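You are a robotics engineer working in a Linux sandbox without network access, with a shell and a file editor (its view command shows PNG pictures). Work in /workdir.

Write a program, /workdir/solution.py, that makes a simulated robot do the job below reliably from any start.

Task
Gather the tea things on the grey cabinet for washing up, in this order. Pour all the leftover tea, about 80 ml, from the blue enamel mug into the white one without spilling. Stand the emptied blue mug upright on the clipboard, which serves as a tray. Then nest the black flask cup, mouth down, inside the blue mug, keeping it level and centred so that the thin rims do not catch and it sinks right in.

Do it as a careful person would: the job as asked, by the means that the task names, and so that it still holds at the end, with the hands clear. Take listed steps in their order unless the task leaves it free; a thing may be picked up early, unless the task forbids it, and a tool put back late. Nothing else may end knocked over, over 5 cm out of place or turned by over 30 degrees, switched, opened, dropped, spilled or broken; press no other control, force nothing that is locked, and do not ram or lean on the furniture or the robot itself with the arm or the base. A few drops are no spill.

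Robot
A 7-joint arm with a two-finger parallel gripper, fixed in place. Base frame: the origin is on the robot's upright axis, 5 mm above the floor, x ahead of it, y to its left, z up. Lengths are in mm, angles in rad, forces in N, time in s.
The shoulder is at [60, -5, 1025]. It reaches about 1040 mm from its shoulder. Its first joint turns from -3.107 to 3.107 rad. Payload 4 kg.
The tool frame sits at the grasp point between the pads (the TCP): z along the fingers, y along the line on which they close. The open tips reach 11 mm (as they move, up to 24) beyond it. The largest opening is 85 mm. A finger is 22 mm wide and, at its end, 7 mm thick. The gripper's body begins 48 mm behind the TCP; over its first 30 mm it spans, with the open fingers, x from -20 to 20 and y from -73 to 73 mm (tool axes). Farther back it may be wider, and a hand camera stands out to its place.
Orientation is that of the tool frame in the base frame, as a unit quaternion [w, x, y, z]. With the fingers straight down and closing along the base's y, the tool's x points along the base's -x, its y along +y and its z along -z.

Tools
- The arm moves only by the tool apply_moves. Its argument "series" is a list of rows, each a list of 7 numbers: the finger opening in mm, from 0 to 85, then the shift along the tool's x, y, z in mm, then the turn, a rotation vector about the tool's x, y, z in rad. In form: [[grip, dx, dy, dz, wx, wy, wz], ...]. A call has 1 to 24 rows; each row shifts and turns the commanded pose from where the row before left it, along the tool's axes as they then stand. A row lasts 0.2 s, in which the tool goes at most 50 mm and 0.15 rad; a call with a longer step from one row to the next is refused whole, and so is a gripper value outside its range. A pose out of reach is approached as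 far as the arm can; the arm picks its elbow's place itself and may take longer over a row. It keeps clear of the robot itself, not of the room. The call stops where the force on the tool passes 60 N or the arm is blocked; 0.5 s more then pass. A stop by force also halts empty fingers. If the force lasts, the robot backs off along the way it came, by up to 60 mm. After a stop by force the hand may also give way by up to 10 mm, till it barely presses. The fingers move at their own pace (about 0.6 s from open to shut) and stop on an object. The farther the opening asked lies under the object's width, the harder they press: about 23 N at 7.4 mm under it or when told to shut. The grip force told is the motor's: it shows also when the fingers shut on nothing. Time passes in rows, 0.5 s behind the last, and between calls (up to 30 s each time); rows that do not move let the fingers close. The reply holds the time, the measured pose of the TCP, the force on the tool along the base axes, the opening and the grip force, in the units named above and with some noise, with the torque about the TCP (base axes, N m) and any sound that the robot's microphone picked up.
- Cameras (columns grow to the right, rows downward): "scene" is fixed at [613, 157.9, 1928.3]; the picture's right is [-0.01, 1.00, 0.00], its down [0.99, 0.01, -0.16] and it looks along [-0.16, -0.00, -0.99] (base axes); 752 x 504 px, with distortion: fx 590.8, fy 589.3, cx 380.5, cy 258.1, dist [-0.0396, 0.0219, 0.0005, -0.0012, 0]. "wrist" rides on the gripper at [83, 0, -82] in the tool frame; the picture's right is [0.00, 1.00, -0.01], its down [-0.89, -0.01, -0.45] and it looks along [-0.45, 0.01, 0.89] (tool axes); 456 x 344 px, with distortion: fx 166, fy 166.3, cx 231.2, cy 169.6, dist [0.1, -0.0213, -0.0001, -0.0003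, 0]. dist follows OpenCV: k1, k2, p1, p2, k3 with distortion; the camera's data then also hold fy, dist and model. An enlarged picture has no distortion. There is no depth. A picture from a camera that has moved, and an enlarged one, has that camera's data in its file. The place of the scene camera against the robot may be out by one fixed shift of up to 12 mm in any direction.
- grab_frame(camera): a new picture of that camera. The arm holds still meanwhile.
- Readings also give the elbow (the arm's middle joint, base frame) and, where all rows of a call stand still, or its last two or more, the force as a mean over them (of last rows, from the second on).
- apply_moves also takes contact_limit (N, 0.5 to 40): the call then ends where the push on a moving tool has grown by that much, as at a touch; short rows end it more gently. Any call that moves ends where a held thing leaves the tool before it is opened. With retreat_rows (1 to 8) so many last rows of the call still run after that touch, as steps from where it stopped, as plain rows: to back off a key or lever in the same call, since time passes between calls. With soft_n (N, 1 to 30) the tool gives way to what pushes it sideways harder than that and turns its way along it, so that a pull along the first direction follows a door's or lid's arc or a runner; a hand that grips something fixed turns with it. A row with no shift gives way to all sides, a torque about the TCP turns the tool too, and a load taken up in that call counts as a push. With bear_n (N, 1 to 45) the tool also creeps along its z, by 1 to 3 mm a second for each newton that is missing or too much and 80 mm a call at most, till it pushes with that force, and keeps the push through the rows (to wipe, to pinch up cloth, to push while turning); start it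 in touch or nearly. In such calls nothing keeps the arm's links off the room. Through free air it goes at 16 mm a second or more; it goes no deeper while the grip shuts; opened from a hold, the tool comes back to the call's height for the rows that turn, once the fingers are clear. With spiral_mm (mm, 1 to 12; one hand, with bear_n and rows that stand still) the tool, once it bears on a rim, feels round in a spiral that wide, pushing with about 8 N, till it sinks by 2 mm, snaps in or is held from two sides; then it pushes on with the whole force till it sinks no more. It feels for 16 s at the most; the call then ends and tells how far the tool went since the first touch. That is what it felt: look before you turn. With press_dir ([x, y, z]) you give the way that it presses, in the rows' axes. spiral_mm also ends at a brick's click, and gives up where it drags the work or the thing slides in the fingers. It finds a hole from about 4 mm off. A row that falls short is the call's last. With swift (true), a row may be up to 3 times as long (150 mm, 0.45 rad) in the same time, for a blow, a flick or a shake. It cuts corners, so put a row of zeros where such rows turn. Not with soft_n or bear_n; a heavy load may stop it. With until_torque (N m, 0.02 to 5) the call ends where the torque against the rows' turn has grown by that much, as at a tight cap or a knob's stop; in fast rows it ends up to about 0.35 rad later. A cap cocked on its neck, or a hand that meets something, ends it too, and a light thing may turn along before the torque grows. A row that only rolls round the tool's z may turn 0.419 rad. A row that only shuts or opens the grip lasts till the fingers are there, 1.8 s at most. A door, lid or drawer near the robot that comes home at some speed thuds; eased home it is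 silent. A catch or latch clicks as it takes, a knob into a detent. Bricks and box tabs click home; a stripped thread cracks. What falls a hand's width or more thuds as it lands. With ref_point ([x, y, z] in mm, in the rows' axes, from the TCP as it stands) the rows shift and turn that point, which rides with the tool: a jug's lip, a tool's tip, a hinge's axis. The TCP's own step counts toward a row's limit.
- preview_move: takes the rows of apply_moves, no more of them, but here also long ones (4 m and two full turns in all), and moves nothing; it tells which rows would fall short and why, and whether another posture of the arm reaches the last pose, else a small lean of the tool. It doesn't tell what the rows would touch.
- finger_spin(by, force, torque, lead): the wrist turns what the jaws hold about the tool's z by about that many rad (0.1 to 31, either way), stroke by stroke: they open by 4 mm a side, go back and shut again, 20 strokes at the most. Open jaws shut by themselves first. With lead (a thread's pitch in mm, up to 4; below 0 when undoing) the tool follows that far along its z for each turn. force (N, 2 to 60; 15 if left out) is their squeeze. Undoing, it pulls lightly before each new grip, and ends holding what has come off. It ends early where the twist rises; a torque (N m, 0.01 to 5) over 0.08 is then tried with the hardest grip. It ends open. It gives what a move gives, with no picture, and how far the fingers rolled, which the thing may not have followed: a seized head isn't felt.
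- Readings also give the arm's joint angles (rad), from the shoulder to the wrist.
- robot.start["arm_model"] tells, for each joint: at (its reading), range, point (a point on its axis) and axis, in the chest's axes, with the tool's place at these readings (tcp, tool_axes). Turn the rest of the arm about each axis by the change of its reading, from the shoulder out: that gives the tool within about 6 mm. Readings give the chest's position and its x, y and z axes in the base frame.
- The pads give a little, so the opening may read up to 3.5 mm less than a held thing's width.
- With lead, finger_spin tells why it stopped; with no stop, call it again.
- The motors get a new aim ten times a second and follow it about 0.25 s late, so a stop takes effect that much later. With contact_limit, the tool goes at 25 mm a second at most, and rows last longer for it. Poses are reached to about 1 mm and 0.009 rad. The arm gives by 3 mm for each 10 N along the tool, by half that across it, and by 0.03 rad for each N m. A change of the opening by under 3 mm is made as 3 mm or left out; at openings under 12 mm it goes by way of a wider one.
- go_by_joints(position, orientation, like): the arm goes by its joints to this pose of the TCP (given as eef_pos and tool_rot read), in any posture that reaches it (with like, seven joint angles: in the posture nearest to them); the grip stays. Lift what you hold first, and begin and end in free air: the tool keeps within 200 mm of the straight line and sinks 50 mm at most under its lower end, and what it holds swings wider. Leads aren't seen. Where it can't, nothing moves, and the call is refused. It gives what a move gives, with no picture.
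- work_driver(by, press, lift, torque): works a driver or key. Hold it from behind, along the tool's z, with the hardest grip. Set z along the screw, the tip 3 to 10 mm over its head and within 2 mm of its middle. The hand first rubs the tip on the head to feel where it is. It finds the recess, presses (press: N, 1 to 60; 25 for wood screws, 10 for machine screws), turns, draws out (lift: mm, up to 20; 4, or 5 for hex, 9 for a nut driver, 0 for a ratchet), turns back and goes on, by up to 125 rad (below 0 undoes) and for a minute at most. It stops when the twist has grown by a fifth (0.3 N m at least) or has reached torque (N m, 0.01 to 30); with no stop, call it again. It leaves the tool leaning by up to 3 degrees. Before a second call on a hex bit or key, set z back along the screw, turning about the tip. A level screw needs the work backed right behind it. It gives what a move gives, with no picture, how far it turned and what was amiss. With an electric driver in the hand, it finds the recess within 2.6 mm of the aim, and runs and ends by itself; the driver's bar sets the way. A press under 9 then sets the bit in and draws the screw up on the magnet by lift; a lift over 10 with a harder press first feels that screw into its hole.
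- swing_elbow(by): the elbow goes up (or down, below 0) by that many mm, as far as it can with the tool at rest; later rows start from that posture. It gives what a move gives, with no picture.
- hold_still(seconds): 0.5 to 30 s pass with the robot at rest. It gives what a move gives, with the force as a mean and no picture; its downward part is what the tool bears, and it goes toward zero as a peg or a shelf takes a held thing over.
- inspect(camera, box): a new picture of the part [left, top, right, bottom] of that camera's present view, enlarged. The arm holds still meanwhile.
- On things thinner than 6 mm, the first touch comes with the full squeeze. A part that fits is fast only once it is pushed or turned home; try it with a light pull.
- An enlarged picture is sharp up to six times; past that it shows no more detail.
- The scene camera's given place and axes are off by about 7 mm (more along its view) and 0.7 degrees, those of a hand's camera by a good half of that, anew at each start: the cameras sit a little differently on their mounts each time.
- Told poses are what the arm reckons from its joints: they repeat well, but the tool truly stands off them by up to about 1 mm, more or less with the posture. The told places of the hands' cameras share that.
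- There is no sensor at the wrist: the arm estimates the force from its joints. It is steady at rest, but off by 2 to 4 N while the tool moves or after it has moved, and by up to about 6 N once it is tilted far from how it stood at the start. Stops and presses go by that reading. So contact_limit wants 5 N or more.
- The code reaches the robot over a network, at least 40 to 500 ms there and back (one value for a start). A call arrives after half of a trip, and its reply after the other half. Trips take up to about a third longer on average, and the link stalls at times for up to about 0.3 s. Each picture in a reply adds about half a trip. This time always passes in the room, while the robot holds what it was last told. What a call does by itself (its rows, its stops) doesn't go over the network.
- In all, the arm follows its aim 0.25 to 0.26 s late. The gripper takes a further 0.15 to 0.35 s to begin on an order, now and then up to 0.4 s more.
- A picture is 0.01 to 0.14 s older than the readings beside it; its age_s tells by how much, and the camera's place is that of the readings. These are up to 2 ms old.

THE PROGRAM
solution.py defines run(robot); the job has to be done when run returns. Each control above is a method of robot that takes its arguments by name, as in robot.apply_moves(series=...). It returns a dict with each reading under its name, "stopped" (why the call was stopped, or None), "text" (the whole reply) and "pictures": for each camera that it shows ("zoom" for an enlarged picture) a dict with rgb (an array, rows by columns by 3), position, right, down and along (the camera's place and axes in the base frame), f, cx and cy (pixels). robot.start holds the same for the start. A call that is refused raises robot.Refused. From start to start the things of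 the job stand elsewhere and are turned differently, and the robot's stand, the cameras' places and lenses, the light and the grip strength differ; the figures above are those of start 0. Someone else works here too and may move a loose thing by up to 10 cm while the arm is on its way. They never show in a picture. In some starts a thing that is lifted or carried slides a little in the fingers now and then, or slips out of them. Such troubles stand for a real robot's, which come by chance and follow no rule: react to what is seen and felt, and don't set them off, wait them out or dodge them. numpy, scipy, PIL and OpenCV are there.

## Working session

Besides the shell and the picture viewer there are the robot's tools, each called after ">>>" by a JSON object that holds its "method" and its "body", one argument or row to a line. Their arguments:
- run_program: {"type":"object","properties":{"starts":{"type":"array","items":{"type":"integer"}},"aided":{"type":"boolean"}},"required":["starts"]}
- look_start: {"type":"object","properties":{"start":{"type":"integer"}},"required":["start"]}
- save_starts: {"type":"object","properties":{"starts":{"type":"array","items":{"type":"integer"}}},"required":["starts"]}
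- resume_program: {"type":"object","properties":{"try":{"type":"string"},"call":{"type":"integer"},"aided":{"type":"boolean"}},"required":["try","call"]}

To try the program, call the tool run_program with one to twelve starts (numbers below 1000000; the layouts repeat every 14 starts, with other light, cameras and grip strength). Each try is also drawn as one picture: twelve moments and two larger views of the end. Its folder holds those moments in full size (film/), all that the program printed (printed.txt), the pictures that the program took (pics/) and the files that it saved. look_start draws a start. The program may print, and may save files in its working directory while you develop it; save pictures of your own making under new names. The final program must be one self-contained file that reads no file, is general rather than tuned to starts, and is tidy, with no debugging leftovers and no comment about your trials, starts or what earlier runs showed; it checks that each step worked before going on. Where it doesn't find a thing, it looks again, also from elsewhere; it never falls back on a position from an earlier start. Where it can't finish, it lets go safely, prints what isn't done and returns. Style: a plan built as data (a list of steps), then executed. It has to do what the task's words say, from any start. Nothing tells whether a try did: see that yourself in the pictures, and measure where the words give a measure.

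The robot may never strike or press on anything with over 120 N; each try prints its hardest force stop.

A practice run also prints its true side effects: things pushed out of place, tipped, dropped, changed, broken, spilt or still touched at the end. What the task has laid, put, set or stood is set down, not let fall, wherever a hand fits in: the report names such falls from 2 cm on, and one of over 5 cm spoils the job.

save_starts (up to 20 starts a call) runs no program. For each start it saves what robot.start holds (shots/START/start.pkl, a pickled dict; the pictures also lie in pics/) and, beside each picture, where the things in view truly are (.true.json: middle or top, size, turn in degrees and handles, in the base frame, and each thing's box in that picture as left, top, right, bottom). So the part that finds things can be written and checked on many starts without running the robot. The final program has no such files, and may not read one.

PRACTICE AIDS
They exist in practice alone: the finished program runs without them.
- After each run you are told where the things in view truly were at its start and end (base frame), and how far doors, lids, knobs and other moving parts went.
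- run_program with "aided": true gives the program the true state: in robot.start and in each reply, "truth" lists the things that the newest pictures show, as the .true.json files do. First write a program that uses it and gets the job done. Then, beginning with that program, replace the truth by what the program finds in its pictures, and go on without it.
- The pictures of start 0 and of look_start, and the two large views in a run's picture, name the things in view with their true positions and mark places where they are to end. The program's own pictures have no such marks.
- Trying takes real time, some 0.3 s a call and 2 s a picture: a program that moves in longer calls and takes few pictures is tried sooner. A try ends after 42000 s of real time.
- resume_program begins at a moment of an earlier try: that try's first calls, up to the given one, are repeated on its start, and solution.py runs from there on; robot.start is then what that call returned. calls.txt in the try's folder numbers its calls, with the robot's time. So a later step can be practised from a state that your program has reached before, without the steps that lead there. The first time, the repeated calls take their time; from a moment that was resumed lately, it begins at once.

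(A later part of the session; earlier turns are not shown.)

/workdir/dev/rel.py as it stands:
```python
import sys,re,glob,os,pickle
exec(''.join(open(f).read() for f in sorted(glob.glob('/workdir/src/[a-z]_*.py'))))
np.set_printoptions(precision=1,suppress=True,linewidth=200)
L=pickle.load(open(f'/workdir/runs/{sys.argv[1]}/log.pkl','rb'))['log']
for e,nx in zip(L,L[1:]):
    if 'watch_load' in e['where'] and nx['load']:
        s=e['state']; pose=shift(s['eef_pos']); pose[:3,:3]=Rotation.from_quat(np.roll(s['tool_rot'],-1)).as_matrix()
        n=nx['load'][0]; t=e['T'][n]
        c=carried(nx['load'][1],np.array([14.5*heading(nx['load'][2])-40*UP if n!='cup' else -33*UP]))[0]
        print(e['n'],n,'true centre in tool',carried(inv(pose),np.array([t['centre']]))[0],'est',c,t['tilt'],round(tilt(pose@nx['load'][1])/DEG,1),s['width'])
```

>>> {"method": "run_program", "body": {
  "starts": [13,11,28,29,30,31,36,37],
  "aided": true
}}

```text
start 13: the program ran to its end; ended at 216 s after 132 calls; force stops 0; side effects: none; picture: runs/021_start13/film.png
truly, at the start (base frame, mm): enamel mug middle [456.0, 166.0, 944.0], turned -107.0 degrees; enamel mug middle [628.0, 117.0, 944.0], turned -113.0 degrees; clipboard middle [377.0, 436.0, 912.0], turned 147.0 degrees; flask cup middle [599.0, 368.0, 937.0], turned -159.0 degrees
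truly, at the end (base frame, mm): enamel mug middle [374.0, 422.0, 947.0], turned -94.0 degrees; enamel mug middle [628.0, 117.0, 944.0], turned -113.0 degrees; clipboard middle [377.0, 436.0, 912.0], turned 147.0 degrees; flask cup middle [375.0, 437.0, 944.0], turned -83.0 degrees
The tea is poured, and the cup is nested in the blue mug on the clipboard.
cpu 58

start 11: the program ran to its end; ended at 200 s after 130 calls; force stops 0; side effects: none; picture: runs/021_start11/film.png
truly, at the start (base frame, mm): enamel mug middle [536.0, 82.0, 938.0], turned 25.0 degrees; enamel mug middle [641.0, -1.0, 938.0], turned -104.0 degrees; clipboard middle [419.0, 426.0, 908.0], turned 150.0 degrees; flask cup middle [593.0, 210.0, 931.0], turned 92.0 degrees; vacuum flask middle [821.0, 102.0, 1025.0], turned -163.0 degrees
truly, at the end (base frame, mm): enamel mug middle [441.0, 451.0, 942.0], turned 47.0 degrees; enamel mug middle [641.0, -1.0, 938.0], turned -104.0 degrees; clipboard middle [419.0, 426.0, 908.0], turned 150.0 degrees; flask cup middle [431.0, 440.0, 940.0], turned 95.0 degrees
The tea is poured, and the cup is nested in the blue mug on the clipboard.
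cpu 57

start 28: the program ran to its end; ended at 216 s after 125 calls; force stops 0; side effects: none; picture: runs/021_start28/film.png
truly, at the start (base frame, mm): enamel mug middle [502.0, 57.0, 935.0], turned 122.0 degrees; enamel mug middle [683.0, 9.0, 935.0], turned 147.0 degrees; clipboard middle [462.0, 396.0, 905.0], turned -25.0 degrees; flask cup middle [635.0, 223.0, 928.0], turned -171.0 degrees
truly, at the end (base frame, mm): enamel mug middle [447.0, 398.0, 940.0], turned 161.0 degrees; enamel mug middle [683.0, 9.0, 935.0], turned 147.0 degrees; clipboard middle [462.0, 396.0, 905.0], turned -25.0 degrees; flask cup middle [461.0, 393.0, 937.0], turned -132.0 degrees
The tea is poured, and the cup is nested in the blue mug on the clipboard.
cpu 54

start 29: the program ran to its end; ended at 178 s after 122 calls; force stops 0; side effects: none; picture: runs/021_start29/film.png
truly, at the start (base frame, mm): enamel mug middle [632.0, 68.0, 941.0], turned 29.0 degrees; enamel mug middle [734.0, -40.0, 941.0], turned -36.0 degrees; clipboard middle [494.0, 346.0, 910.0], turned -109.0 degrees; flask cup middle [751.0, 170.0, 934.0], turned 125.0 degrees
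truly, at the end (base frame, mm): enamel mug middle [502.0, 362.0, 945.0], turned 47.0 degrees; enamel mug middle [734.0, -40.0, 941.0], turned -36.0 degrees; clipboard middle [494.0, 346.0, 910.0], turned -109.0 degrees; flask cup middle [492.0, 351.0, 942.0], turned 169.0 degrees
The tea is poured, and the cup is nested in the blue mug on the clipboard.
cpu 42

start 30: the program ran to its end; ended at 199 s after 130 calls; force stops 0; side effects: none; picture: runs/021_start30/film.png
truly, at the start (base frame, mm): enamel mug middle [372.0, 158.0, 939.0], turned -1.0 degrees; enamel mug middle [579.0, 128.0, 939.0], turned -142.0 degrees; clipboard middle [317.0, 388.0, 909.0], turned 120.0 degrees; flask cup middle [552.0, 297.0, 933.0], turned 144.0 degrees
truly, at the end (base frame, mm): enamel mug middle [324.0, 407.0, 944.0], turned 77.0 degrees; clipboard middle [317.0, 388.0, 909.0], turned 120.0 degrees; flask cup middle [320.0, 392.0, 941.0], turned 176.0 degrees
The tea is poured, and the cup is nested in the blue mug on the clipboard.
cpu 46

start 31: the program ran to its end; ended at 267 s after 160 calls; force stops 0; side effects: none; picture: runs/021_start31/film.png
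truly, at the start (base frame, mm): enamel mug middle [485.0, 129.0, 949.0], turned 132.0 degrees; enamel mug middle [616.0, -85.0, 949.0], turned -72.0 degrees; clipboard middle [306.0, 339.0, 918.0], turned -142.0 degrees; flask cup middle [583.0, 193.0, 942.0], turned 146.0 degrees; vacuum flask middle [710.0, -20.0, 1036.0], turned 48.0 degrees
truly, at the end (base frame, mm): enamel mug middle [305.0, 361.0, 953.0], turned 92.0 degrees; enamel mug middle [616.0, -85.0, 949.0], turned -72.0 degrees; clipboard middle [306.0, 339.0, 918.0], turned -142.0 degrees; flask cup middle [305.0, 347.0, 950.0], turned -170.0 degrees
Could not pour the tea into the white mug: the blue mug does not sit right in the hand
The tea is poured, and the cup is nested in the blue mug on the clipboard.
cpu 65

start 36: the program ran to its end; ended at 233 s after 159 calls; force stops 0; side effects: none; picture: runs/021_start36/film.png
truly, at the start (base frame, mm): enamel mug middle [504.0, 61.0, 936.0], turned -137.0 degrees; enamel mug middle [663.0, 10.0, 936.0], turned 67.0 degrees; clipboard middle [475.0, 387.0, 905.0], turned -45.0 degrees; flask cup middle [667.0, 265.0, 929.0], turned 161.0 degrees
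truly, at the end (base frame, mm): enamel mug middle [470.0, 367.0, 940.0], turned -95.0 degrees; enamel mug middle [663.0, 10.0, 936.0], turned 67.0 degrees; clipboard middle [475.0, 387.0, 905.0], turned -45.0 degrees; flask cup middle [472.0, 382.0, 937.0], turned -171.0 degrees; vacuum flask middle [795.0, 100.0, 1023.0], turned 38.0 degrees
Could not nest the cup in the blue mug: the arm stopped in row 6: the held thing left the tool; the commanded pose is now the measured one
The tea is poured, and the cup is nested in the blue mug on the clipboard.
cpu 49

start 37: the program ran to its end; ended at 215 s after 120 calls; force stops 0; side effects: none; picture: runs/021_start37/film.png
truly, at the start (base frame, mm): enamel mug middle [497.0, 184.0, 938.0], turned 147.0 degrees; enamel mug middle [639.0, 131.0, 938.0], turned 38.0 degrees; clipboard middle [395.0, 433.0, 907.0], turned 141.0 degrees; flask cup middle [604.0, 315.0, 931.0], turned 137.0 degrees; vacuum flask middle [761.0, 37.0, 1024.0], turned 71.0 degrees
truly, at the end (base frame, mm): enamel mug middle [390.0, 444.0, 942.0], turned -175.0 degrees; enamel mug middle [639.0, 131.0, 938.0], turned 38.0 degrees; clipboard middle [395.0, 433.0, 907.0], turned 141.0 degrees; flask cup middle [405.0, 445.0, 939.0], turned 168.0 degrees
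The tea is poured, and the cup is nested in the blue mug on the clipboard.
cpu 47
```

```bash
cd /workdir/dev; for s in 31 13 36; do echo == $s; grep -E ' load |PRINT|tea |  > |TRUTH' ../runs/021_start$s/notes.txt | sed 's/the force on the tool changed.*the r//' | cut -c1-170; done; python3 rel.py 021_start31;  python3 rel.py 021_start13
```

```text
== 31
[45 72s] TRUTH blue mug [485.0, 129.0, 949.0] 132.0 -> [482.0, 128.0, 950.0] 135.0 tilt 1 tcp [474.0, 87.0, 970.0]
[47 74s] load 0.81/17  [  7.8 -36.3 -18.9] lean 29.5 roll -1.8 slide -0.4 tilt 1.7 true 2 w 11.1 21.2 q3 1.025
[49 79s] load 0.38/17 NO [  7.8 -36.3 -18.9] lean 29.5 roll -1.8 slide -0.4 tilt 0.9 true 0 w 8.0 21.3 q3 1.04
[49 79s] PRINT Could not pour the tea into the white mug: the blue mug does not sit right in the hand
[51 86s]   > recover/put_aside/set_down/rise/follow stopped in row 3: TOUCH [487.6, 21.3, 999.1] [-1.9, 0.9, 0.2]
[52 86s] load 0.47/17 NO [  7.8 -36.3 -18.9] lean 29.5 roll -1.8 slide -0.4 tilt 0.8 true 0 w 8.0 21.7 q3 1.038
[67 107s] tea False
[81 128s] load 0.90/17  [  7.9 -36.5 -19. ] lean 29.5 roll -1.7 slide -0.5 tilt 1.8 true 2 w 9.7 21.9 q3 0.183
[83 134s] load 0.86/1  [  8.  -36.6 -18.9] lean 29.6 roll -2.0 slide -0.7 tilt 0.5 true 0 w 9.7 22.0 q3 0.23
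[86 139s] load 0.81/1  [  8.  -36.4 -19.2] lean 29.1 roll -1.9 slide -0.9 tilt 44.6 true 45 w 9.7 21.7 q3 0.199
[90 150s] load 0.82/1  [  7.8 -36.5 -18.9] lean 29.1 roll -1.6 slide -0.4 tilt 69.8 true 70 w 9.7 21.9 q3 0.136
[92 155s] load 0.83/1  [  7.8 -36.5 -18.9] lean 29.1 roll -1.6 slide -0.4 tilt 85.0 true 85 w 9.7 22.2 q3 0.119
[94 161s] load 0.80/1  [  7.8 -36.5 -19. ] lean 29.0 roll -1.8 slide -0.5 tilt 99.9 true 100 w 9.7 22.0 q3 -0.094
[101 176s] load 0.86/17  [  7.7 -37.4 -18.8] lean 26.4 roll -3.0 slide -1.2 tilt 2.9 true 3 w 8.8 22.2 q3 0.019
[101 176s] tea True
[101 176s] tea False
[112 192s] load 0.88/1  [  7.5 -37.2 -18.7] lean 26.0 roll -2.5 slide -0.7 tilt 0.6 true 1 w 8.8 22.0 q3 -0.323
[114 198s]   > stand_on_clipboard/set_down/rise/follow stopped in row 12:  [272.7, 327.9, 973.6] [-1.2, 0.8, 0.5]
[140 228s] load 0.99/17  [ -0.7   0.5 -11.6] lean 0.7 roll 0.5 slide -1.6 tilt 0.7 true 0 w 73.5 21.6 q3 -0.422
[146 238s] load 0.98/1  [ -0.7   0.5 -11.6] lean 1.1 roll 0.3 slide -1.6 tilt 0.4 true 1 w 73.5 21.9 q3 -0.717
[148 242s] load 0.97/17  [ -1.    0.2 -11.1] lean 1.6 roll 0.3 slide -1.1 tilt 0.6 true 1 w 73.5 22.4 q3 -0.726
[152 258s] TRUTH cup [305.0, 347.0, 990.0] -172.0 -> [305.0, 347.0, 950.0] -170.0 tilt 0 tcp [304.9, 347.4, 1013.0]
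[160 264s] PRINT The tea is poured, and the cup is nested in the blue mug on the clipboard.
== 13
[47 76s] TRUTH blue mug [456.0, 166.0, 944.0] -107.0 -> [455.0, 169.0, 944.0] -109.0 tilt 2 tcp [480.8, 212.5, 964.7]
[49 77s] load 0.85/17  [  4.4  38.9 -12.2] lean 20.1 roll 4.0 slide 5.3 tilt 10.8 true 10 w 7.9 23.8 q3 0.789
[53 86s] load 0.79/17  [  4.7  39.3 -12.3] lean 20.8 roll 4.8 slide 4.6 tilt 1.0 true 0 w 7.9 39.6 q3 0.656
[56 95s] load 0.87/1  [  4.5  39.2 -11.9] lean 20.3 roll 4.0 slide 5.6 tilt 44.4 true 45 w 7.9 39.8 q3 0.314
[60 104s] load 0.82/1  [  4.5  39.1 -12. ] lean 20.4 roll 4.0 slide 5.4 tilt 70.2 true 70 w 7.9 40.5 q3 0.136
[62 109s] load 0.83/1  [  4.6  39.2 -11.8] lean 20.5 roll 3.9 slide 5.7 tilt 85.3 true 85 w 7.9 40.1 q3 0.037
[64 114s] load 0.80/1  [  4.6  39.2 -12.1] lean 20.4 roll 4.2 slide 5.2 tilt 99.7 true 100 w 7.9 40.3 q3 -0.023
[71 129s] load 0.77/17  [  4.7  39.2 -12.3] lean 20.8 roll 4.7 slide 4.7 tilt 0.7 true 0 w 7.9 39.5 q3 0.649
[71 129s] tea True
[71 129s] tea False
[86 144s] load 0.87/17  [  3.   39.5 -12.4] lean 14.4 roll 5.7 slide 4.3 tilt 7.2 true 8 w 7.2 39.6 q3 0.532
[88 153s]   > stand_on_clipboard/set_down/rise/follow stopped in row 12:  [394.8, 472.7, 973.2] [-0.4, -0.7, -1.4]
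[113 178s] load 0.91/17  [ -1.8   0.2 -10.2] lean 1.8 roll 0.5 slide -0.2 tilt 1.6 true 0 w 73.7 39.6 q3 0.375
[119 192s] load 0.98/17  [ -1.   -0.  -10.7] lean 1.1 roll 0.0 slide -0.7 tilt 0.8 true 2 w 73.7 40.0 q3 0.073
[121 197s] load 0.96/1  [ -0.7   0.1 -10.9] lean 1.1 roll 0.1 slide -0.9 tilt 0.2 true 1 w 73.7 40.0 q3 0.082
[125 210s] TRUTH cup [376.0, 438.0, 984.0] -84.0 -> [375.0, 437.0, 944.0] -83.0 tilt 0 tcp [377.8, 438.9, 1006.7]
[132 214s] PRINT The tea is poured, and the cup is nested in the blue mug on the clipboard.
== 36
[47 73s] TRUTH blue mug [504.0, 61.0, 936.0] -137.0 -> [505.0, 64.0, 937.0] -140.0 tilt 1 tcp [543.4, 96.6, 956.9]
[49 75s] load 0.87/17  [  8.1  36.3 -18.9] lean 29.4 roll 1.5 slide -0.3 tilt 2.0 true 2 w 11.2 34.4 q3 0.311
[51 80s] load 0.80/1  [  8.1  36.2 -18.9] lean 29.2 roll 1.5 slide -0.4 tilt 0.2 true 1 w 11.2 34.8 q3 0.286
[54 86s] load 0.86/1  [  8.   36.1 -18.8] lean 29.1 roll 0.9 slide 0.1 tilt 44.6 true 44 w 11.2 34.7 q3 0.063
[58 96s] load 0.88/1  [  8.1  36.1 -18.9] lean 29.0 roll 1.1 slide -0.1 tilt 70.2 true 70 w 11.2 35.0 q3 -0.101
[60 101s] load 0.81/1  [  8.   36.1 -18.8] lean 29.1 roll 1.1 slide -0.0 tilt 85.1 true 85 w 11.2 34.1 q3 -0.194
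[62 106s] load 0.88/1  [  8.   36.2 -18.8] lean 28.9 roll 1.1 slide -0.0 tilt 99.9 true 100 w 11.2 35.2 q3 -0.283
[69 122s] load 0.79/17  [  7.1  37.3 -19.3] lean 24.6 roll 1.5 slide -0.4 tilt 4.3 true 5 w 9.2 34.5 q3 0.288
[69 122s] tea True
[69 122s] tea False
[80 135s] load 0.87/1  [  7.1  37.3 -19.3] lean 24.4 roll 1.4 slide -0.4 tilt 0.7 true 1 w 9.2 35.3 q3 0.01
[82 141s]   > stand_on_clipboard/set_down/rise/follow stopped in row 12:  [470.0, 418.9, 959.8] [-0.6, 1.7, 0.4]
[106 164s] load 0.91/1  [ 1.7 -0.3 -8.6] lean 8.6 roll -0.2 slide -0.2 tilt 0.8 true 0 w 73.6 34.5 q3 0.044
[107 167s]   > nest/carry/follow stopped in row 6: the held thing left the tool; the commanded pose is now the measured one [657.3, 269.7, 1055.6] [0.4, 0.3, -2.5]
[107 167s] PRINT Could not nest the cup in the blue mug: the arm stopped in row 6: the held thing left the tool; the commanded pose is now the measured one
[141 204s] load 0.95/1  [ 2.  -0.1 -8.9] lean 8.6 roll 0.3 slide -0.4 tilt 0.5 true 0 w 73.2 34.2 q3 -0.094
[146 210s] load 0.94/1  [ 1.6 -0.3 -9. ] lean 7.8 roll 0.0 slide -0.5 tilt 0.9 true 1 w 73.2 35.4 q3 -0.278
[148 214s] load 0.90/1  [ 1.2 -0.4 -9.2] lean 6.8 roll -0.1 slide -0.7 tilt 1.1 true 0 w 73.2 34.7 q3 -0.283
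[152 227s] TRUTH cup [470.0, 382.0, 975.0] -170.0 -> [472.0, 382.0, 937.0] -171.0 tilt 0 tcp [469.9, 381.8, 1000.2]
[159 231s] PRINT The tea is poured, and the cup is nested in the blue mug on the clipboard.
47 blue mug true centre in tool [-24.8 -37.9   9.9] est [-24.1 -38.8   9.1] 2 1.7 11.1
49 blue mug true centre in tool [-28.9 -44.2  41.2] est [-24.1 -38.8   9.1] 0 0.9 8.0
81 blue mug true centre in tool [-23.2 -42.4  10.7] est [-22.8 -42.6   9.9] 2 1.8 9.7
83 blue mug true centre in tool [-23.2 -41.5  11.4] est [-22.7 -42.5   9.9] 0 0.5 9.7
86 blue mug true centre in tool [-23.1 -42.1  10.4] est [-22.5 -42.3   9.8] 45 44.6 9.7
90 blue mug true centre in tool [-22.5 -42.4  11.3] est [-22.6 -42.6  10.1] 70 69.8 9.7
92 blue mug true centre in tool [-23.1 -42.7  10.8] est [-22.6 -42.6  10.2] 85 85.0 9.7
94 blue mug true centre in tool [-22.9 -42.5  10.9] est [-22.7 -42.5  10.1] 100 99.9 9.7
101 blue mug true centre in tool [-21.9 -42.3  14.1] est [-21.4 -42.5  11.8] 3 2.9 8.8
112 blue mug true centre in tool [-21.7 -42.9  13.5] est [-21.4 -42.6  12.1] 1 0.6 8.8
140 cup true centre in tool [-0.6  0.4 22.8] est [-0.3  0.2 21.4] 0 0.7 73.5
146 cup true centre in tool [ 0.4 -0.3 23.3] est [-0.1  0.3 21.4] 1 0.4 73.5
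148 cup true centre in tool [-0.2  0.1 22.9] est [-0.1  0.1 21.9] 1 0.6 73.5
49 blue mug true centre in tool [-5.6 51.  28.4] est [-6.  50.1 27.5] 10 10.8 7.9
53 blue mug true centre in tool [-5.2 50.7 28.1] est [-6.1 49.9 27.5] 0 1.0 7.9
56 blue mug true centre in tool [-6.4 50.7 29.3] est [-5.9 50.4 27.8] 45 44.4 7.9
60 blue mug true centre in tool [-5.5 51.1 29.4] est [-6.  50.3 27.6] 70 70.2 7.9
62 blue mug true centre in tool [-6.  50.5 30. ] est [-6.1 50.4 27.8] 85 85.3 7.9
64 blue mug true centre in tool [-5.8 50.2 29.8] est [-5.9 50.2 27.6] 100 99.7 7.9
71 blue mug true centre in tool [-6.5 50.5 29.5] est [-6.  50.  27.5] 0 0.7 7.9
86 blue mug true centre in tool [-2.2 50.8 29.9] est [-2.9 49.5 28.5] 8 7.2 7.2
113 cup true centre in tool [-1.2 -0.7 23.3] est [-0.8 -0.1 22.8] 0 1.6 73.7
119 cup true centre in tool [-1.   0.1 23.2] est [-0.4 -0.  22.3] 2 0.8 73.7
121 cup true centre in tool [-0.7 -0.7 23. ] est [-0.1  0.1 22.1] 1 0.2 73.7
```

```bash
cd /workdir/dev && for s in 11 28 29 30 37; do echo == $s; grep -E ' load ' ../runs/021_start$s/notes.txt | awk '{printf "%s ", $4} END {print ""}'; grep -E 'NO|nest/|cup top|paper' ../runs/021_start$s/notes.txt | sed 's/the force on the tool changed.*the r//' | cut -c1-130; done
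```

```text
== 11
0.89/17 0.89/17 0.90/1 0.83/1 0.86/1 0.85/1 0.81/1 0.89/1 0.93/17 0.87/1 0.89/17 
[4 4s] paper 0.78 [414.  439.2 904.5] 149 [218.4 301.6] [419.0, 426.0, 908.0]
[72 111s] sight cup scene 0.36 NO [599.5 215.9 963.8] err [ 6.5  5.9 -1.2]
[73 111s] sight cup wrist 0.12 NO [590.8 211.9 961.2] err [-2.2  1.9 -3.8]
[75 111s] sight cup scene 0.60 NO [664.  119.8 980.6] err [ 71.  -90.2  15.6]
[77 111s] sight cup wrist 0.36 NO [616.1  98.1 955.7] err [  23.1 -111.9   -9.3]
[79 111s] paper 0.58 [425.8 435.6 902.5] 149 [218.4 301.6] [419.0, 426.0, 908.0]
[86 136s] paper 0.68 [428.9 440.8 902.5] 149 [214.2 295.8] [419.0, 426.0, 908.0]
[95 145s] paper 0.77 [422.  431.9 902.5] 150 [222.6 307.4] [419.0, 426.0, 908.0]
[127 199s] cup top 0.99 [ 0.4 -0.   3. ]
[130 199s] paper 0.83 [422.3 430.8 902.5] 150 [222.6 307.4] [419.0, 426.0, 908.0]
== 28
0.82/17 0.82/17 0.88/1 0.87/17 0.83/17 0.84/1 0.46/17 0.83/1 0.84/1 0.97/17 0.94/1 0.92/1 
[4 4s] paper 0.76 [458.  386.1 904.5] 156 [226.8 313.2] [462.0, 396.0, 905.0]
[65 122s] load 0.46/17 NO [  5.  -38.5 -18.3] lean 14.9 roll -2.6 slide 0.2 tilt 99.9 true 99 w 6.8 25.8 q3 -0.288
[76 139s] paper 0.78 [453.7 391.2 899.5] 156 [231. 319.] [462.0, 396.0, 905.0]
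[82 151s] paper 0.60 [457.7 392.8 899.5] 156 [231. 319.] [462.0, 396.0, 905.0]
[91 162s] paper 0.69 [457.9 387.8 899.5] 155 [226.8 313.2] [462.0, 396.0, 905.0]
[122 214s] cup top 1.00 [0.1 0.1 3.1]
[125 214s] paper 0.78 [453.4 383.5 899.5] 156 [222.6 307.4] [462.0, 396.0, 905.0]
== 29
0.79/17 0.85/1 0.79/1 0.71/17 0.84/1 0.84/1 0.85/1 0.90/1 0.93/1 0.93/1 0.88/1 
[4 3s] paper 0.79 [484.3 348.1 904.5] 70 [222.6 307.4] [494.0, 346.0, 910.0]
[72 109s] paper 0.57 [490.  346.  905.4] 70 [222.6 307.4] [494.0, 346.0, 910.0]
[78 118s] paper 0.73 [491.  348.8 905.4] 70 [222.6 307.4] [494.0, 346.0, 910.0]
[87 127s] paper 0.61 [497.6 347.7 905.4] 70 [218.4 301.6] [494.0, 346.0, 910.0]
[119 177s] cup top 0.97 [-0.1  0.   2.9]
[122 177s] paper 0.80 [483.  350.7 905.4] 71 [214.2 295.8] [494.0, 346.0, 910.0]
== 30
0.88/17 0.87/1 0.81/1 0.83/1 0.83/1 0.85/1 0.89/1 0.86/1 0.92/1 0.95/1 0.98/17 
[4 4s] paper 0.76 [317.9 385.5 904.5] 120 [226.8 313.2] [317.0, 388.0, 909.0]
[72 122s] sight white mug scene 0.60 NO [593.3 136.4 976.7] err [ 2.9 -0.6 -2.3]
[76 122s] paper 0.84 [320.1 393.6 903.7] 120 [235.2 324.8] [317.0, 388.0, 909.0]
[81 132s] paper 0.76 [320.1 393.6 903.7] 119 [235.2 324.8] [317.0, 388.0, 909.0]
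[90 142s] paper 0.78 [327.2 395.8 903.7] 119 [226.8 313.2] [317.0, 388.0, 909.0]
[97 152s] sight white mug scene 0.28 NO [594.3 136.1 975.2] err [ 3.9 -0.8 -3.8]
[98 152s] sight white mug wrist 0.48 NO [589.1 132.8 978.6] err [-1.3 -4.1 -0.4]
[100 152s] sight white mug scene 0.17 NO [579.5 231.7 979.7] err [-10.9  94.8   0.7]
[102 152s] sight white mug wrist 0.46 NO [589.1 132.3 978.3] err [-1.3 -4.6 -0.7]
[127 198s] cup top 0.99 [-0.1 -0.3  2.9]
[130 198s] paper 0.67 [320.4 392.4 903.7] 119 [235.2 324.8] [317.0, 388.0, 909.0]
== 37
0.80/17 0.85/1 0.78/17 0.80/1 0.83/1 0.81/1 0.84/1 0.88/1 0.94/17 0.95/17 0.95/1 
[4 6s] paper 0.73 [397.  446.1 904.5] 140 [226.8 313.2] [395.0, 433.0, 907.0]
[72 130s] paper 0.63 [399.7 440.  901.9] 141 [235.2 324.8] [395.0, 433.0, 907.0]
[77 141s] paper 0.72 [403.5 444.7 901.9] 141 [222.6 307.4] [395.0, 433.0, 907.0]
[86 153s] paper 0.76 [403.8 445.1 901.9] 141 [222.6 307.4] [395.0, 433.0, 907.0]
[117 212s] cup top 0.97 [0.  0.  3.2]
[120 212s] paper 0.70 [399.5 438.5 901.9] 141 [235.2 324.8] [395.0, 433.0, 907.0]
```

```bash
cd /workdir && cat dev/mk.sh && wc -l src/*.py && cat src/a_head.py src/f_job.py
```

```text
#!/bin/bash
cd /workdir; cat src/[a-z]_*.py "$@" > solution.py; python3 -c "import ast;ast.parse(open('solution.py').read())"
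  120 src/a_head.py
  299 src/b_vision.py
  308 src/c_arm.py
  116 src/d_pour.py
  228 src/e_scout.py
  302 src/f_job.py
 1373 total
"""Pour the tea into the white mug, stand the blue mug on the clipboard, nest the cup in it.

Lengths are in mm, angles in rad, poses are 4 x 4 matrices in the base frame. The frame of a
mug or of the cup lies in the middle of its upper end, with z up and x toward a mug's handle.
"""
from collections import deque
from dataclasses import dataclass
from itertools import product
from typing import Callable

import cv2
import numpy as np
from numpy.linalg import inv, norm
from scipy.optimize import least_squares
from scipy.spatial.transform import Rotation

DEG, TAU = np.pi / 180, 2 * np.pi
UP = np.array([0.0, 0.0, 1.0])
UNSEEN = -1e4  # the pixel of a point that a camera cannot show
SURE = 0.66  # the share of an outline that has to lie on edges

# Nominal shapes of the things.
RIM_RADIUS, MUG_RADIUS, MUG_HEIGHT, MUG_FLOOR = 42.0, 44.0, 80.0, 4.0
HANDLE = np.array([[50, -10], [56, -9], [62, -11], [67, -14], [71, -20], [74, -30],
                   [68, -46], [54, -58]], float)  # radius and height along the strap
CUP_RADIUS, CUP_SHOULDER, CUP_FILLET, CUP_HEIGHT = 37.7, 25.1, 9.5, 66.5
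FLASK_RADIUS, FLASK_HEIGHT = 38.0, 255.0
PAPER_SIZE, BOARD_THICKNESS = np.array([210.0, 290.0]), 4.5
CABINET_SIZE, CABINET_HEIGHT = np.array([444.0, 738.0]), 900.0


class Trouble(Exception):
    """A step has not worked."""


# ---------------------------------------------------------------- geometry

def unit(v):
    return v / np.maximum(norm(v, axis=-1, keepdims=True), 1e-9)


def wrap(angle):
    return (angle + np.pi) % TAU - np.pi


def heading(azimuth):
    return np.stack([np.cos(azimuth), np.sin(azimuth), np.zeros_like(azimuth)], -1)


def around(count):
    return np.arange(count) * TAU / count


def apart(a, b):
    """Level distance between points."""
    return norm((a - b)[..., :2], axis=-1)


def shift(offset):
    offset = np.asarray(offset, float)
    pose = np.tile(np.eye(4), offset.shape[:-1] + (1, 1))
    pose[..., :3, 3] = offset
    return pose


def turn(vector):
    vector = np.asarray(vector, float)
    pose = np.tile(np.eye(4), (vector.size // 3, 1, 1))
    pose[:, :3, :3] = Rotation.from_rotvec(vector.reshape(-1, 3)).as_matrix()
    return pose.reshape(vector.shape[:-1] + (4, 4))


def yaw(angle):
    return turn(np.multiply.outer(angle, UP))


def pitch(angle):
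    return turn(np.multiply.outer(angle, [0.0, 1.0, 0.0]))


def place(pose):
    return pose[..., :3, 3]


def rotation(pose):
    return Rotation.from_matrix(pose[..., :3, :3]).as_rotvec()


def bearing(pose):
    """Azimuth of the x axis, read off the y axis so that pitching does not change it."""
    return np.arctan2(-pose[..., 0, 1], pose[..., 1, 1])


def tilt(pose):
    return np.arccos(np.clip(pose[..., 2, 2], -1, 1))


def carried(pose, points):
    """Points given in the frame of a pose (or of many), in the base frame."""
    return points @ np.swapaxes(pose[..., :3, :3], -1, -2) + place(pose)[..., None, :]


def grid(centre, reach, step):
    """A level square of points; x grows along its rows."""
    ticks = np.arange(-round(reach / step), round(reach / step) + 1) * float(step)
    x, y = np.meshgrid(ticks, ticks)
    return centre + np.stack([x, y, 0 * x], -1)


@dataclass
class Rectangle:
    pose: np.ndarray
    size: np.ndarray

    def depth(self, points):
        """How far inside the nearest edge the points lie."""
        local = (points - place(self.pose)) @ self.pose[:3, :2]
        return np.min(self.size / 2 - np.abs(local), -1)


# ---------------------------------------------------------------- the job

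LOOKOUT_RANGE = (-1.35, 1.15)  # azimuths at which the drawn-in hand clears the robot's mast
BRINK = 45  # degrees of tilt at which no tea runs yet


class Job:
    """The steps; each raises Trouble unless it has worked."""

    def __init__(self, robot):
        self.arm = Arm(robot)
        self.space = Workspace(self.arm)
        self.scout = Scout(self.space)
        x, y, _ = place(self.arm.pose) - self.arm.shoulder
        azimuths = np.clip(np.arctan2(y, x), *LOOKOUT_RANGE) + 0.45 * np.array([0, -1, 1, -2, 2])
        self.lookouts = deque(azimuths[azimuths == np.clip(azimuths, *LOOKOUT_RANGE)])

    def step_back(self):
        """Take the open hand to a place high up and near the robot."""
        arm, space = self.arm, self.space
        azimuth = self.lookouts[0]
        point = np.r_[(arm.shoulder + 350 * heading(azimuth))[:2], space.top + 300]
        arm.fingers(OPEN)
        if KINDS.keys() <= space.things.keys():
            space.go(hover_poses(point, [0], 0))
            self.scout.take_stock()
            return
        if place(arm.pose)[2] < point[2] - 40:
            arm.rise(point[2] - place(arm.pose)[2])
        arm.take_posture(shift(point) @ yaw(azimuth + np.clip(arm.angles[6], -2, 2)) @ DOWN)

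    def holding(self):
        if not self.space.load:
            return False
        low, high = KINDS[self.space.load.name].widths
        return self.arm.squeeze > 5 and low < self.arm.width < high

    def check_load(self):
        load = self.space.load
        view = self.holding() and self.scout.watch_load()
        if not view or load.slide() > KINDS[load.name].slide:
            raise Trouble(f"the {load.name} does not sit right in the hand")
        return view

    def pick_up(self, name):
        arm, space, kind = self.arm, self.space, KINDS[name]
        self.scout.visit(name)
        for _ in range(3):
            planned = place(space.things[name])
            reach, load = kind.choose_grip(space)
            space.go(reach[None, :1])
            offset = place(self.scout.see(name)[1]) - planned
            if norm(offset) < 4:
                break
        else:
            raise Trouble(f"the {name} does not stay in its place")
        self.scout.take_stock(but=name)
        arm.fingers(kind.opening)
        if arm.follow(shift(offset) @ reach, speed=25, touch=9):
            raise Trouble(f"the fingers met something on their way to the {name}")
        if apart(place(self.scout.see(name)[1]), planned + offset) > 5:
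            raise Trouble(f"the {name} has been moved")
        arm.fingers(SHUT)
        space.load = load
        if not self.holding():
            raise Trouble(f"the fingers missed the {name}")
        arm.rise(CARRY_HEIGHT, speed=35)
        self.check_load()

    def let_go(self):
        """Open the hand, note that its load stands below, and draw back."""
        arm, space, load = self.arm, self.space, self.space.load
        pose, kind = arm.pose @ load.pose, KINDS[load.name]
        top = np.r_[place(pose)[:2], space.top + kind.height]
        space.things[load.name], space.load = shift(top) @ yaw(bearing(pose) + load.handle), None
        arm.fingers(kind.opening)
        arm.rise(np.clip(top[2] + 50 - place(arm.pose)[2], 30, 70), speed=80)
        arm.fingers(OPEN)

    def carry(self, runs, near=(), costs=0.0):
        """Bring the load to the beginning of the best run of its poses, minding the grip."""
        arm, space = self.arm, self.space
        index, poses = space.choose(space.load.tool(runs), near, costs)
        for leg in np.array_split(poses, len(poses) // 8 + 1):
            width = arm.width
            arm.follow(leg, speed=80, rate=0.4)
            if abs(arm.width - width) > 0.8:
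                self.check_load()
        arm.lift_elbow()
        return index

    def carry_over(self, feet, costs=0.0):
        """Bring the load upright over the best of some places where it is to stand."""
        heights = KINDS[self.space.load.name].height + np.array([CARRY_HEIGHT, 0, 60])
        poses = shift(feet[:, None] + np.outer(heights, UP))[:, None] @ yaw(around(24))[:, None]
        self.carry(np.concatenate(poses), costs=np.repeat(costs, 24))

    def set_down(self):
        """Lower the load until it bears, and let go."""
        arm, space = self.arm, self.space

        def height():
            return carried(arm.pose @ space.load.pose, space.load.points)[:, 2].min() - space.top

        for _ in range(3):
            arm.rise(-height() - 10, speed=15, touch=6)
            if height() < BOARD_THICKNESS + 5 or not self.scout.watch_load():
                self.let_go()
                return
        arm.rise(CARRY_HEIGHT, speed=35)
        self.scout.take_stock(but=space.load.name)
        raise Trouble(f"something is under the {space.load.name}")

    def pour(self):
        arm, space, scout, load = self.arm, self.space, self.scout, self.space.load
        for _ in range(3):
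            aim = place(space.things["white mug"])
            poses = pour_poses(space, load)
            index = self.carry(poses, ["white mug"], pour_costs(space, poses))
            self.check_load()
            if apart(place(scout.see("white mug")[1]), aim) < 5:
                break
        else:
            raise Trouble("the white mug does not stay in its place")

        def tip(degrees, rate):
            first, last = (np.abs(TILTS - angle).argmin()
                           for angle in (tilt(arm.pose @ load.pose), degrees * DEG))
            stages = np.linspace(first, last, abs(last - first) + 1).round().astype(int)
            arm.follow(load.tool(pour_poses(space, load, COURSES[index])[stages]), 60, rate)

        try:
            tip(BRINK, 0.25)
            self.check_load()
            if apart(place(scout.see("white mug")[1]), aim) > 8:
                raise Trouble("the white mug has been moved")
            for degrees in (70, 85, 100):
                tip(degrees, 0.07)
                scout.watch_load()
            tip(115, 0.15)
            arm.wait(3)
        finally:
            arm.wait(0.5)
            if self.holding():
                tip(0, 0.4)
        if not self.poured():
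            raise Trouble("the tea is not all in the white mug")

    def poured(self):
        """Whether the white mug holds tea and the blue one none."""
        scout, load = self.scout, self.space.load
        white = scout.see("white mug") if load else scout.visit("white mug")
        blue = (self.check_load(), self.arm.pose @ load.pose) if load else scout.visit("blue mug")
        return holds_tea(*white) and not holds_tea(*blue)

    def stand_on_clipboard(self):
        space, scout = self.space, self.scout
        scout.take_stock(but="blue mug")
        scout.find_paper(place(space.paper.pose), 330)
        for _ in range(3):
            aim = place(space.paper.pose)
            self.carry_over(aim[None])
            scout.find_paper(aim, 330)
            self.check_load()
            if apart(place(space.paper.pose), aim) < 15:
                break
        self.carry_over(place(space.paper.pose)[None])
        self.set_down()
        self.check_clipboard()

    def nest(self):
        arm, space, load = self.arm, self.space, self.space.load
        for _ in range(4):
            aim = place(space.things["blue mug"])
            self.carry(nest_poses(space), ["blue mug"])
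            arm.wait(0.5)
            rim = place(self.scout.see("blue mug")[1])
            if apart(rim, aim) > 8:
                self.check_clipboard()
                continue
            level = shift(rim) @ yaw(bearing(arm.pose @ load.pose))
            self.check_load()
            arm.follow(load.tool(level @ [BESIDE, OVER]), speed=60)
            self.check_load()
            if not arm.follow(load.tool(level @ TWIST_IN), speed=20, rate=0.6, touch=8):
                arm.rise(rim[2] + 3 - place(arm.pose @ PAD_CORNER)[2], speed=20, touch=8)
            if place(arm.pose @ PAD_CORNER)[2] < rim[2] + 8:
                break
            arm.follow(load.tool(level @ OVER), speed=20)
        else:
            raise Trouble("the cup does not go into the blue mug")
        self.let_go()
        if not self.nested():
            raise Trouble("the cup has not sunk right in")

    def nested(self):
        """Whether the cup's end lies level and below the rim in the blue mug."""
        view, mug = self.scout.visit("blue mug", lean=25, distance=90)
        seat = shift((MUG_FLOOR + CUP_HEIGHT - MUG_HEIGHT) * UP) @ mug
        cup, share = measure(view, cup_top_outline, seat, 5, 20)
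        return share > SURE and norm(place(cup) - place(seat)) < 7

    def on_clipboard(self):
        """Whether the blue mug is seen standing wholly on the clipboard."""
        if not self.scout.find("blue mug"):
            return False
        mug = place(self.space.things["blue mug"])
        self.scout.find_paper(mug, 330)
        return self.space.paper.depth(mug) > MUG_RADIUS

    def check_clipboard(self):
        if not self.on_clipboard():
            raise Trouble("the blue mug does not stand on the clipboard")

    def put_aside(self):
        """Set the load down: where it stood or has room below it, or else on a free spot nearby."""
        space, name = self.space, self.space.load.name
        here = place(self.arm.pose @ space.load.pose)

        def room(feet):
            return np.min([space.cabinet.depth(feet), np.abs(space.paper.depth(feet)) - 15]
                          + [apart(feet, top) - radius for top, radius in space.posts([name])], 0)

        if room(here) < (20 if apart(here, place(space.things[name])) < 15 else 55):
            feet = self.scout.vacant(name, 0, 30)
            costs = (apart(feet, here) + np.maximum(apart(feet, 0), 620)) / 400
            costs += np.maximum(80 - room(feet), 0) + 9 * (space.paper.depth(feet) > 0)
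            best = np.argsort(costs)[:12]
            self.carry_over(feet[best], costs[best])
        self.set_down()

    def recover(self):
        """Put down what is held, and step back to look from elsewhere."""
        arm, space = self.arm, self.space
        if self.holding():
            arm.wait(1)  # for a fresh reading of the grip
        if self.holding():
            self.put_aside()
        elif space.load:
            self.let_go()
        elif place(arm.pose)[2] < space.top + MUG_HEIGHT + 40:
            arm.rise(60, speed=80)
        self.lookouts.rotate(-1)
        self.step_back()


@dataclass
class Step:
    goal: str
    do: Callable
    holding: str = ""  # what has to be picked up for it
    done: Callable = None  # tells after a failure whether the goal holds
    after: "Step" = None  # whose goal still has to hold for it


def make_plan(job):
    stand = Step("stand the blue mug on the clipboard", job.stand_on_clipboard,
                 holding="blue mug", done=job.on_clipboard)
    return [
        Step("take the hand out of the view", job.step_back),
        Step("find the things on the cabinet", job.scout.survey),
        Step("calibrate the hand camera", job.scout.calibrate_hand_camera),
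        Step("take the hand out of the view again", job.step_back),
        Step("align the scene camera", job.scout.align_scene_camera),
        Step("measure the white mug and the flask", job.scout.look_round),
        Step("pour the tea into the white mug", job.pour, holding="blue mug", done=job.poured),
        stand,
        Step("nest the cup in the blue mug", job.nest, holding="cup", done=job.nested, after=stand),
        Step("see that both stand on the clipboard", job.check_clipboard),
    ]


def attempt(job, step, failures, tries=6):
    """Do a step, recovering after each failure; tell whether it has worked."""
    for failed in range(tries):
        try:
            if failed and not job.space.load:
                if step.done and step.done():
                    return True
                if step.after and not (step.after.done() or attempt(job, step.after, failures)):
                    return False
            if step.holding and not job.space.load:
                job.pick_up(step.holding)
            step.do()
            return True
        except failures as trouble:
            print(f"Could not {step.goal}: {trouble}")
        try:
            job.recover()
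        except failures as trouble:
            print(f"Could not get clear: {trouble}")
    return False


def run(robot):
    job = Job(robot)
    plan = make_plan(job)
    for number, step in enumerate(plan):
        if not attempt(job, step, (Trouble, robot.Refused)):
            print("Not done: " + "; ".join(left.goal for left in plan[number:]))
            return
    print("The tea is poured, and the cup is nested in the blue mug on the clipboard.")
```

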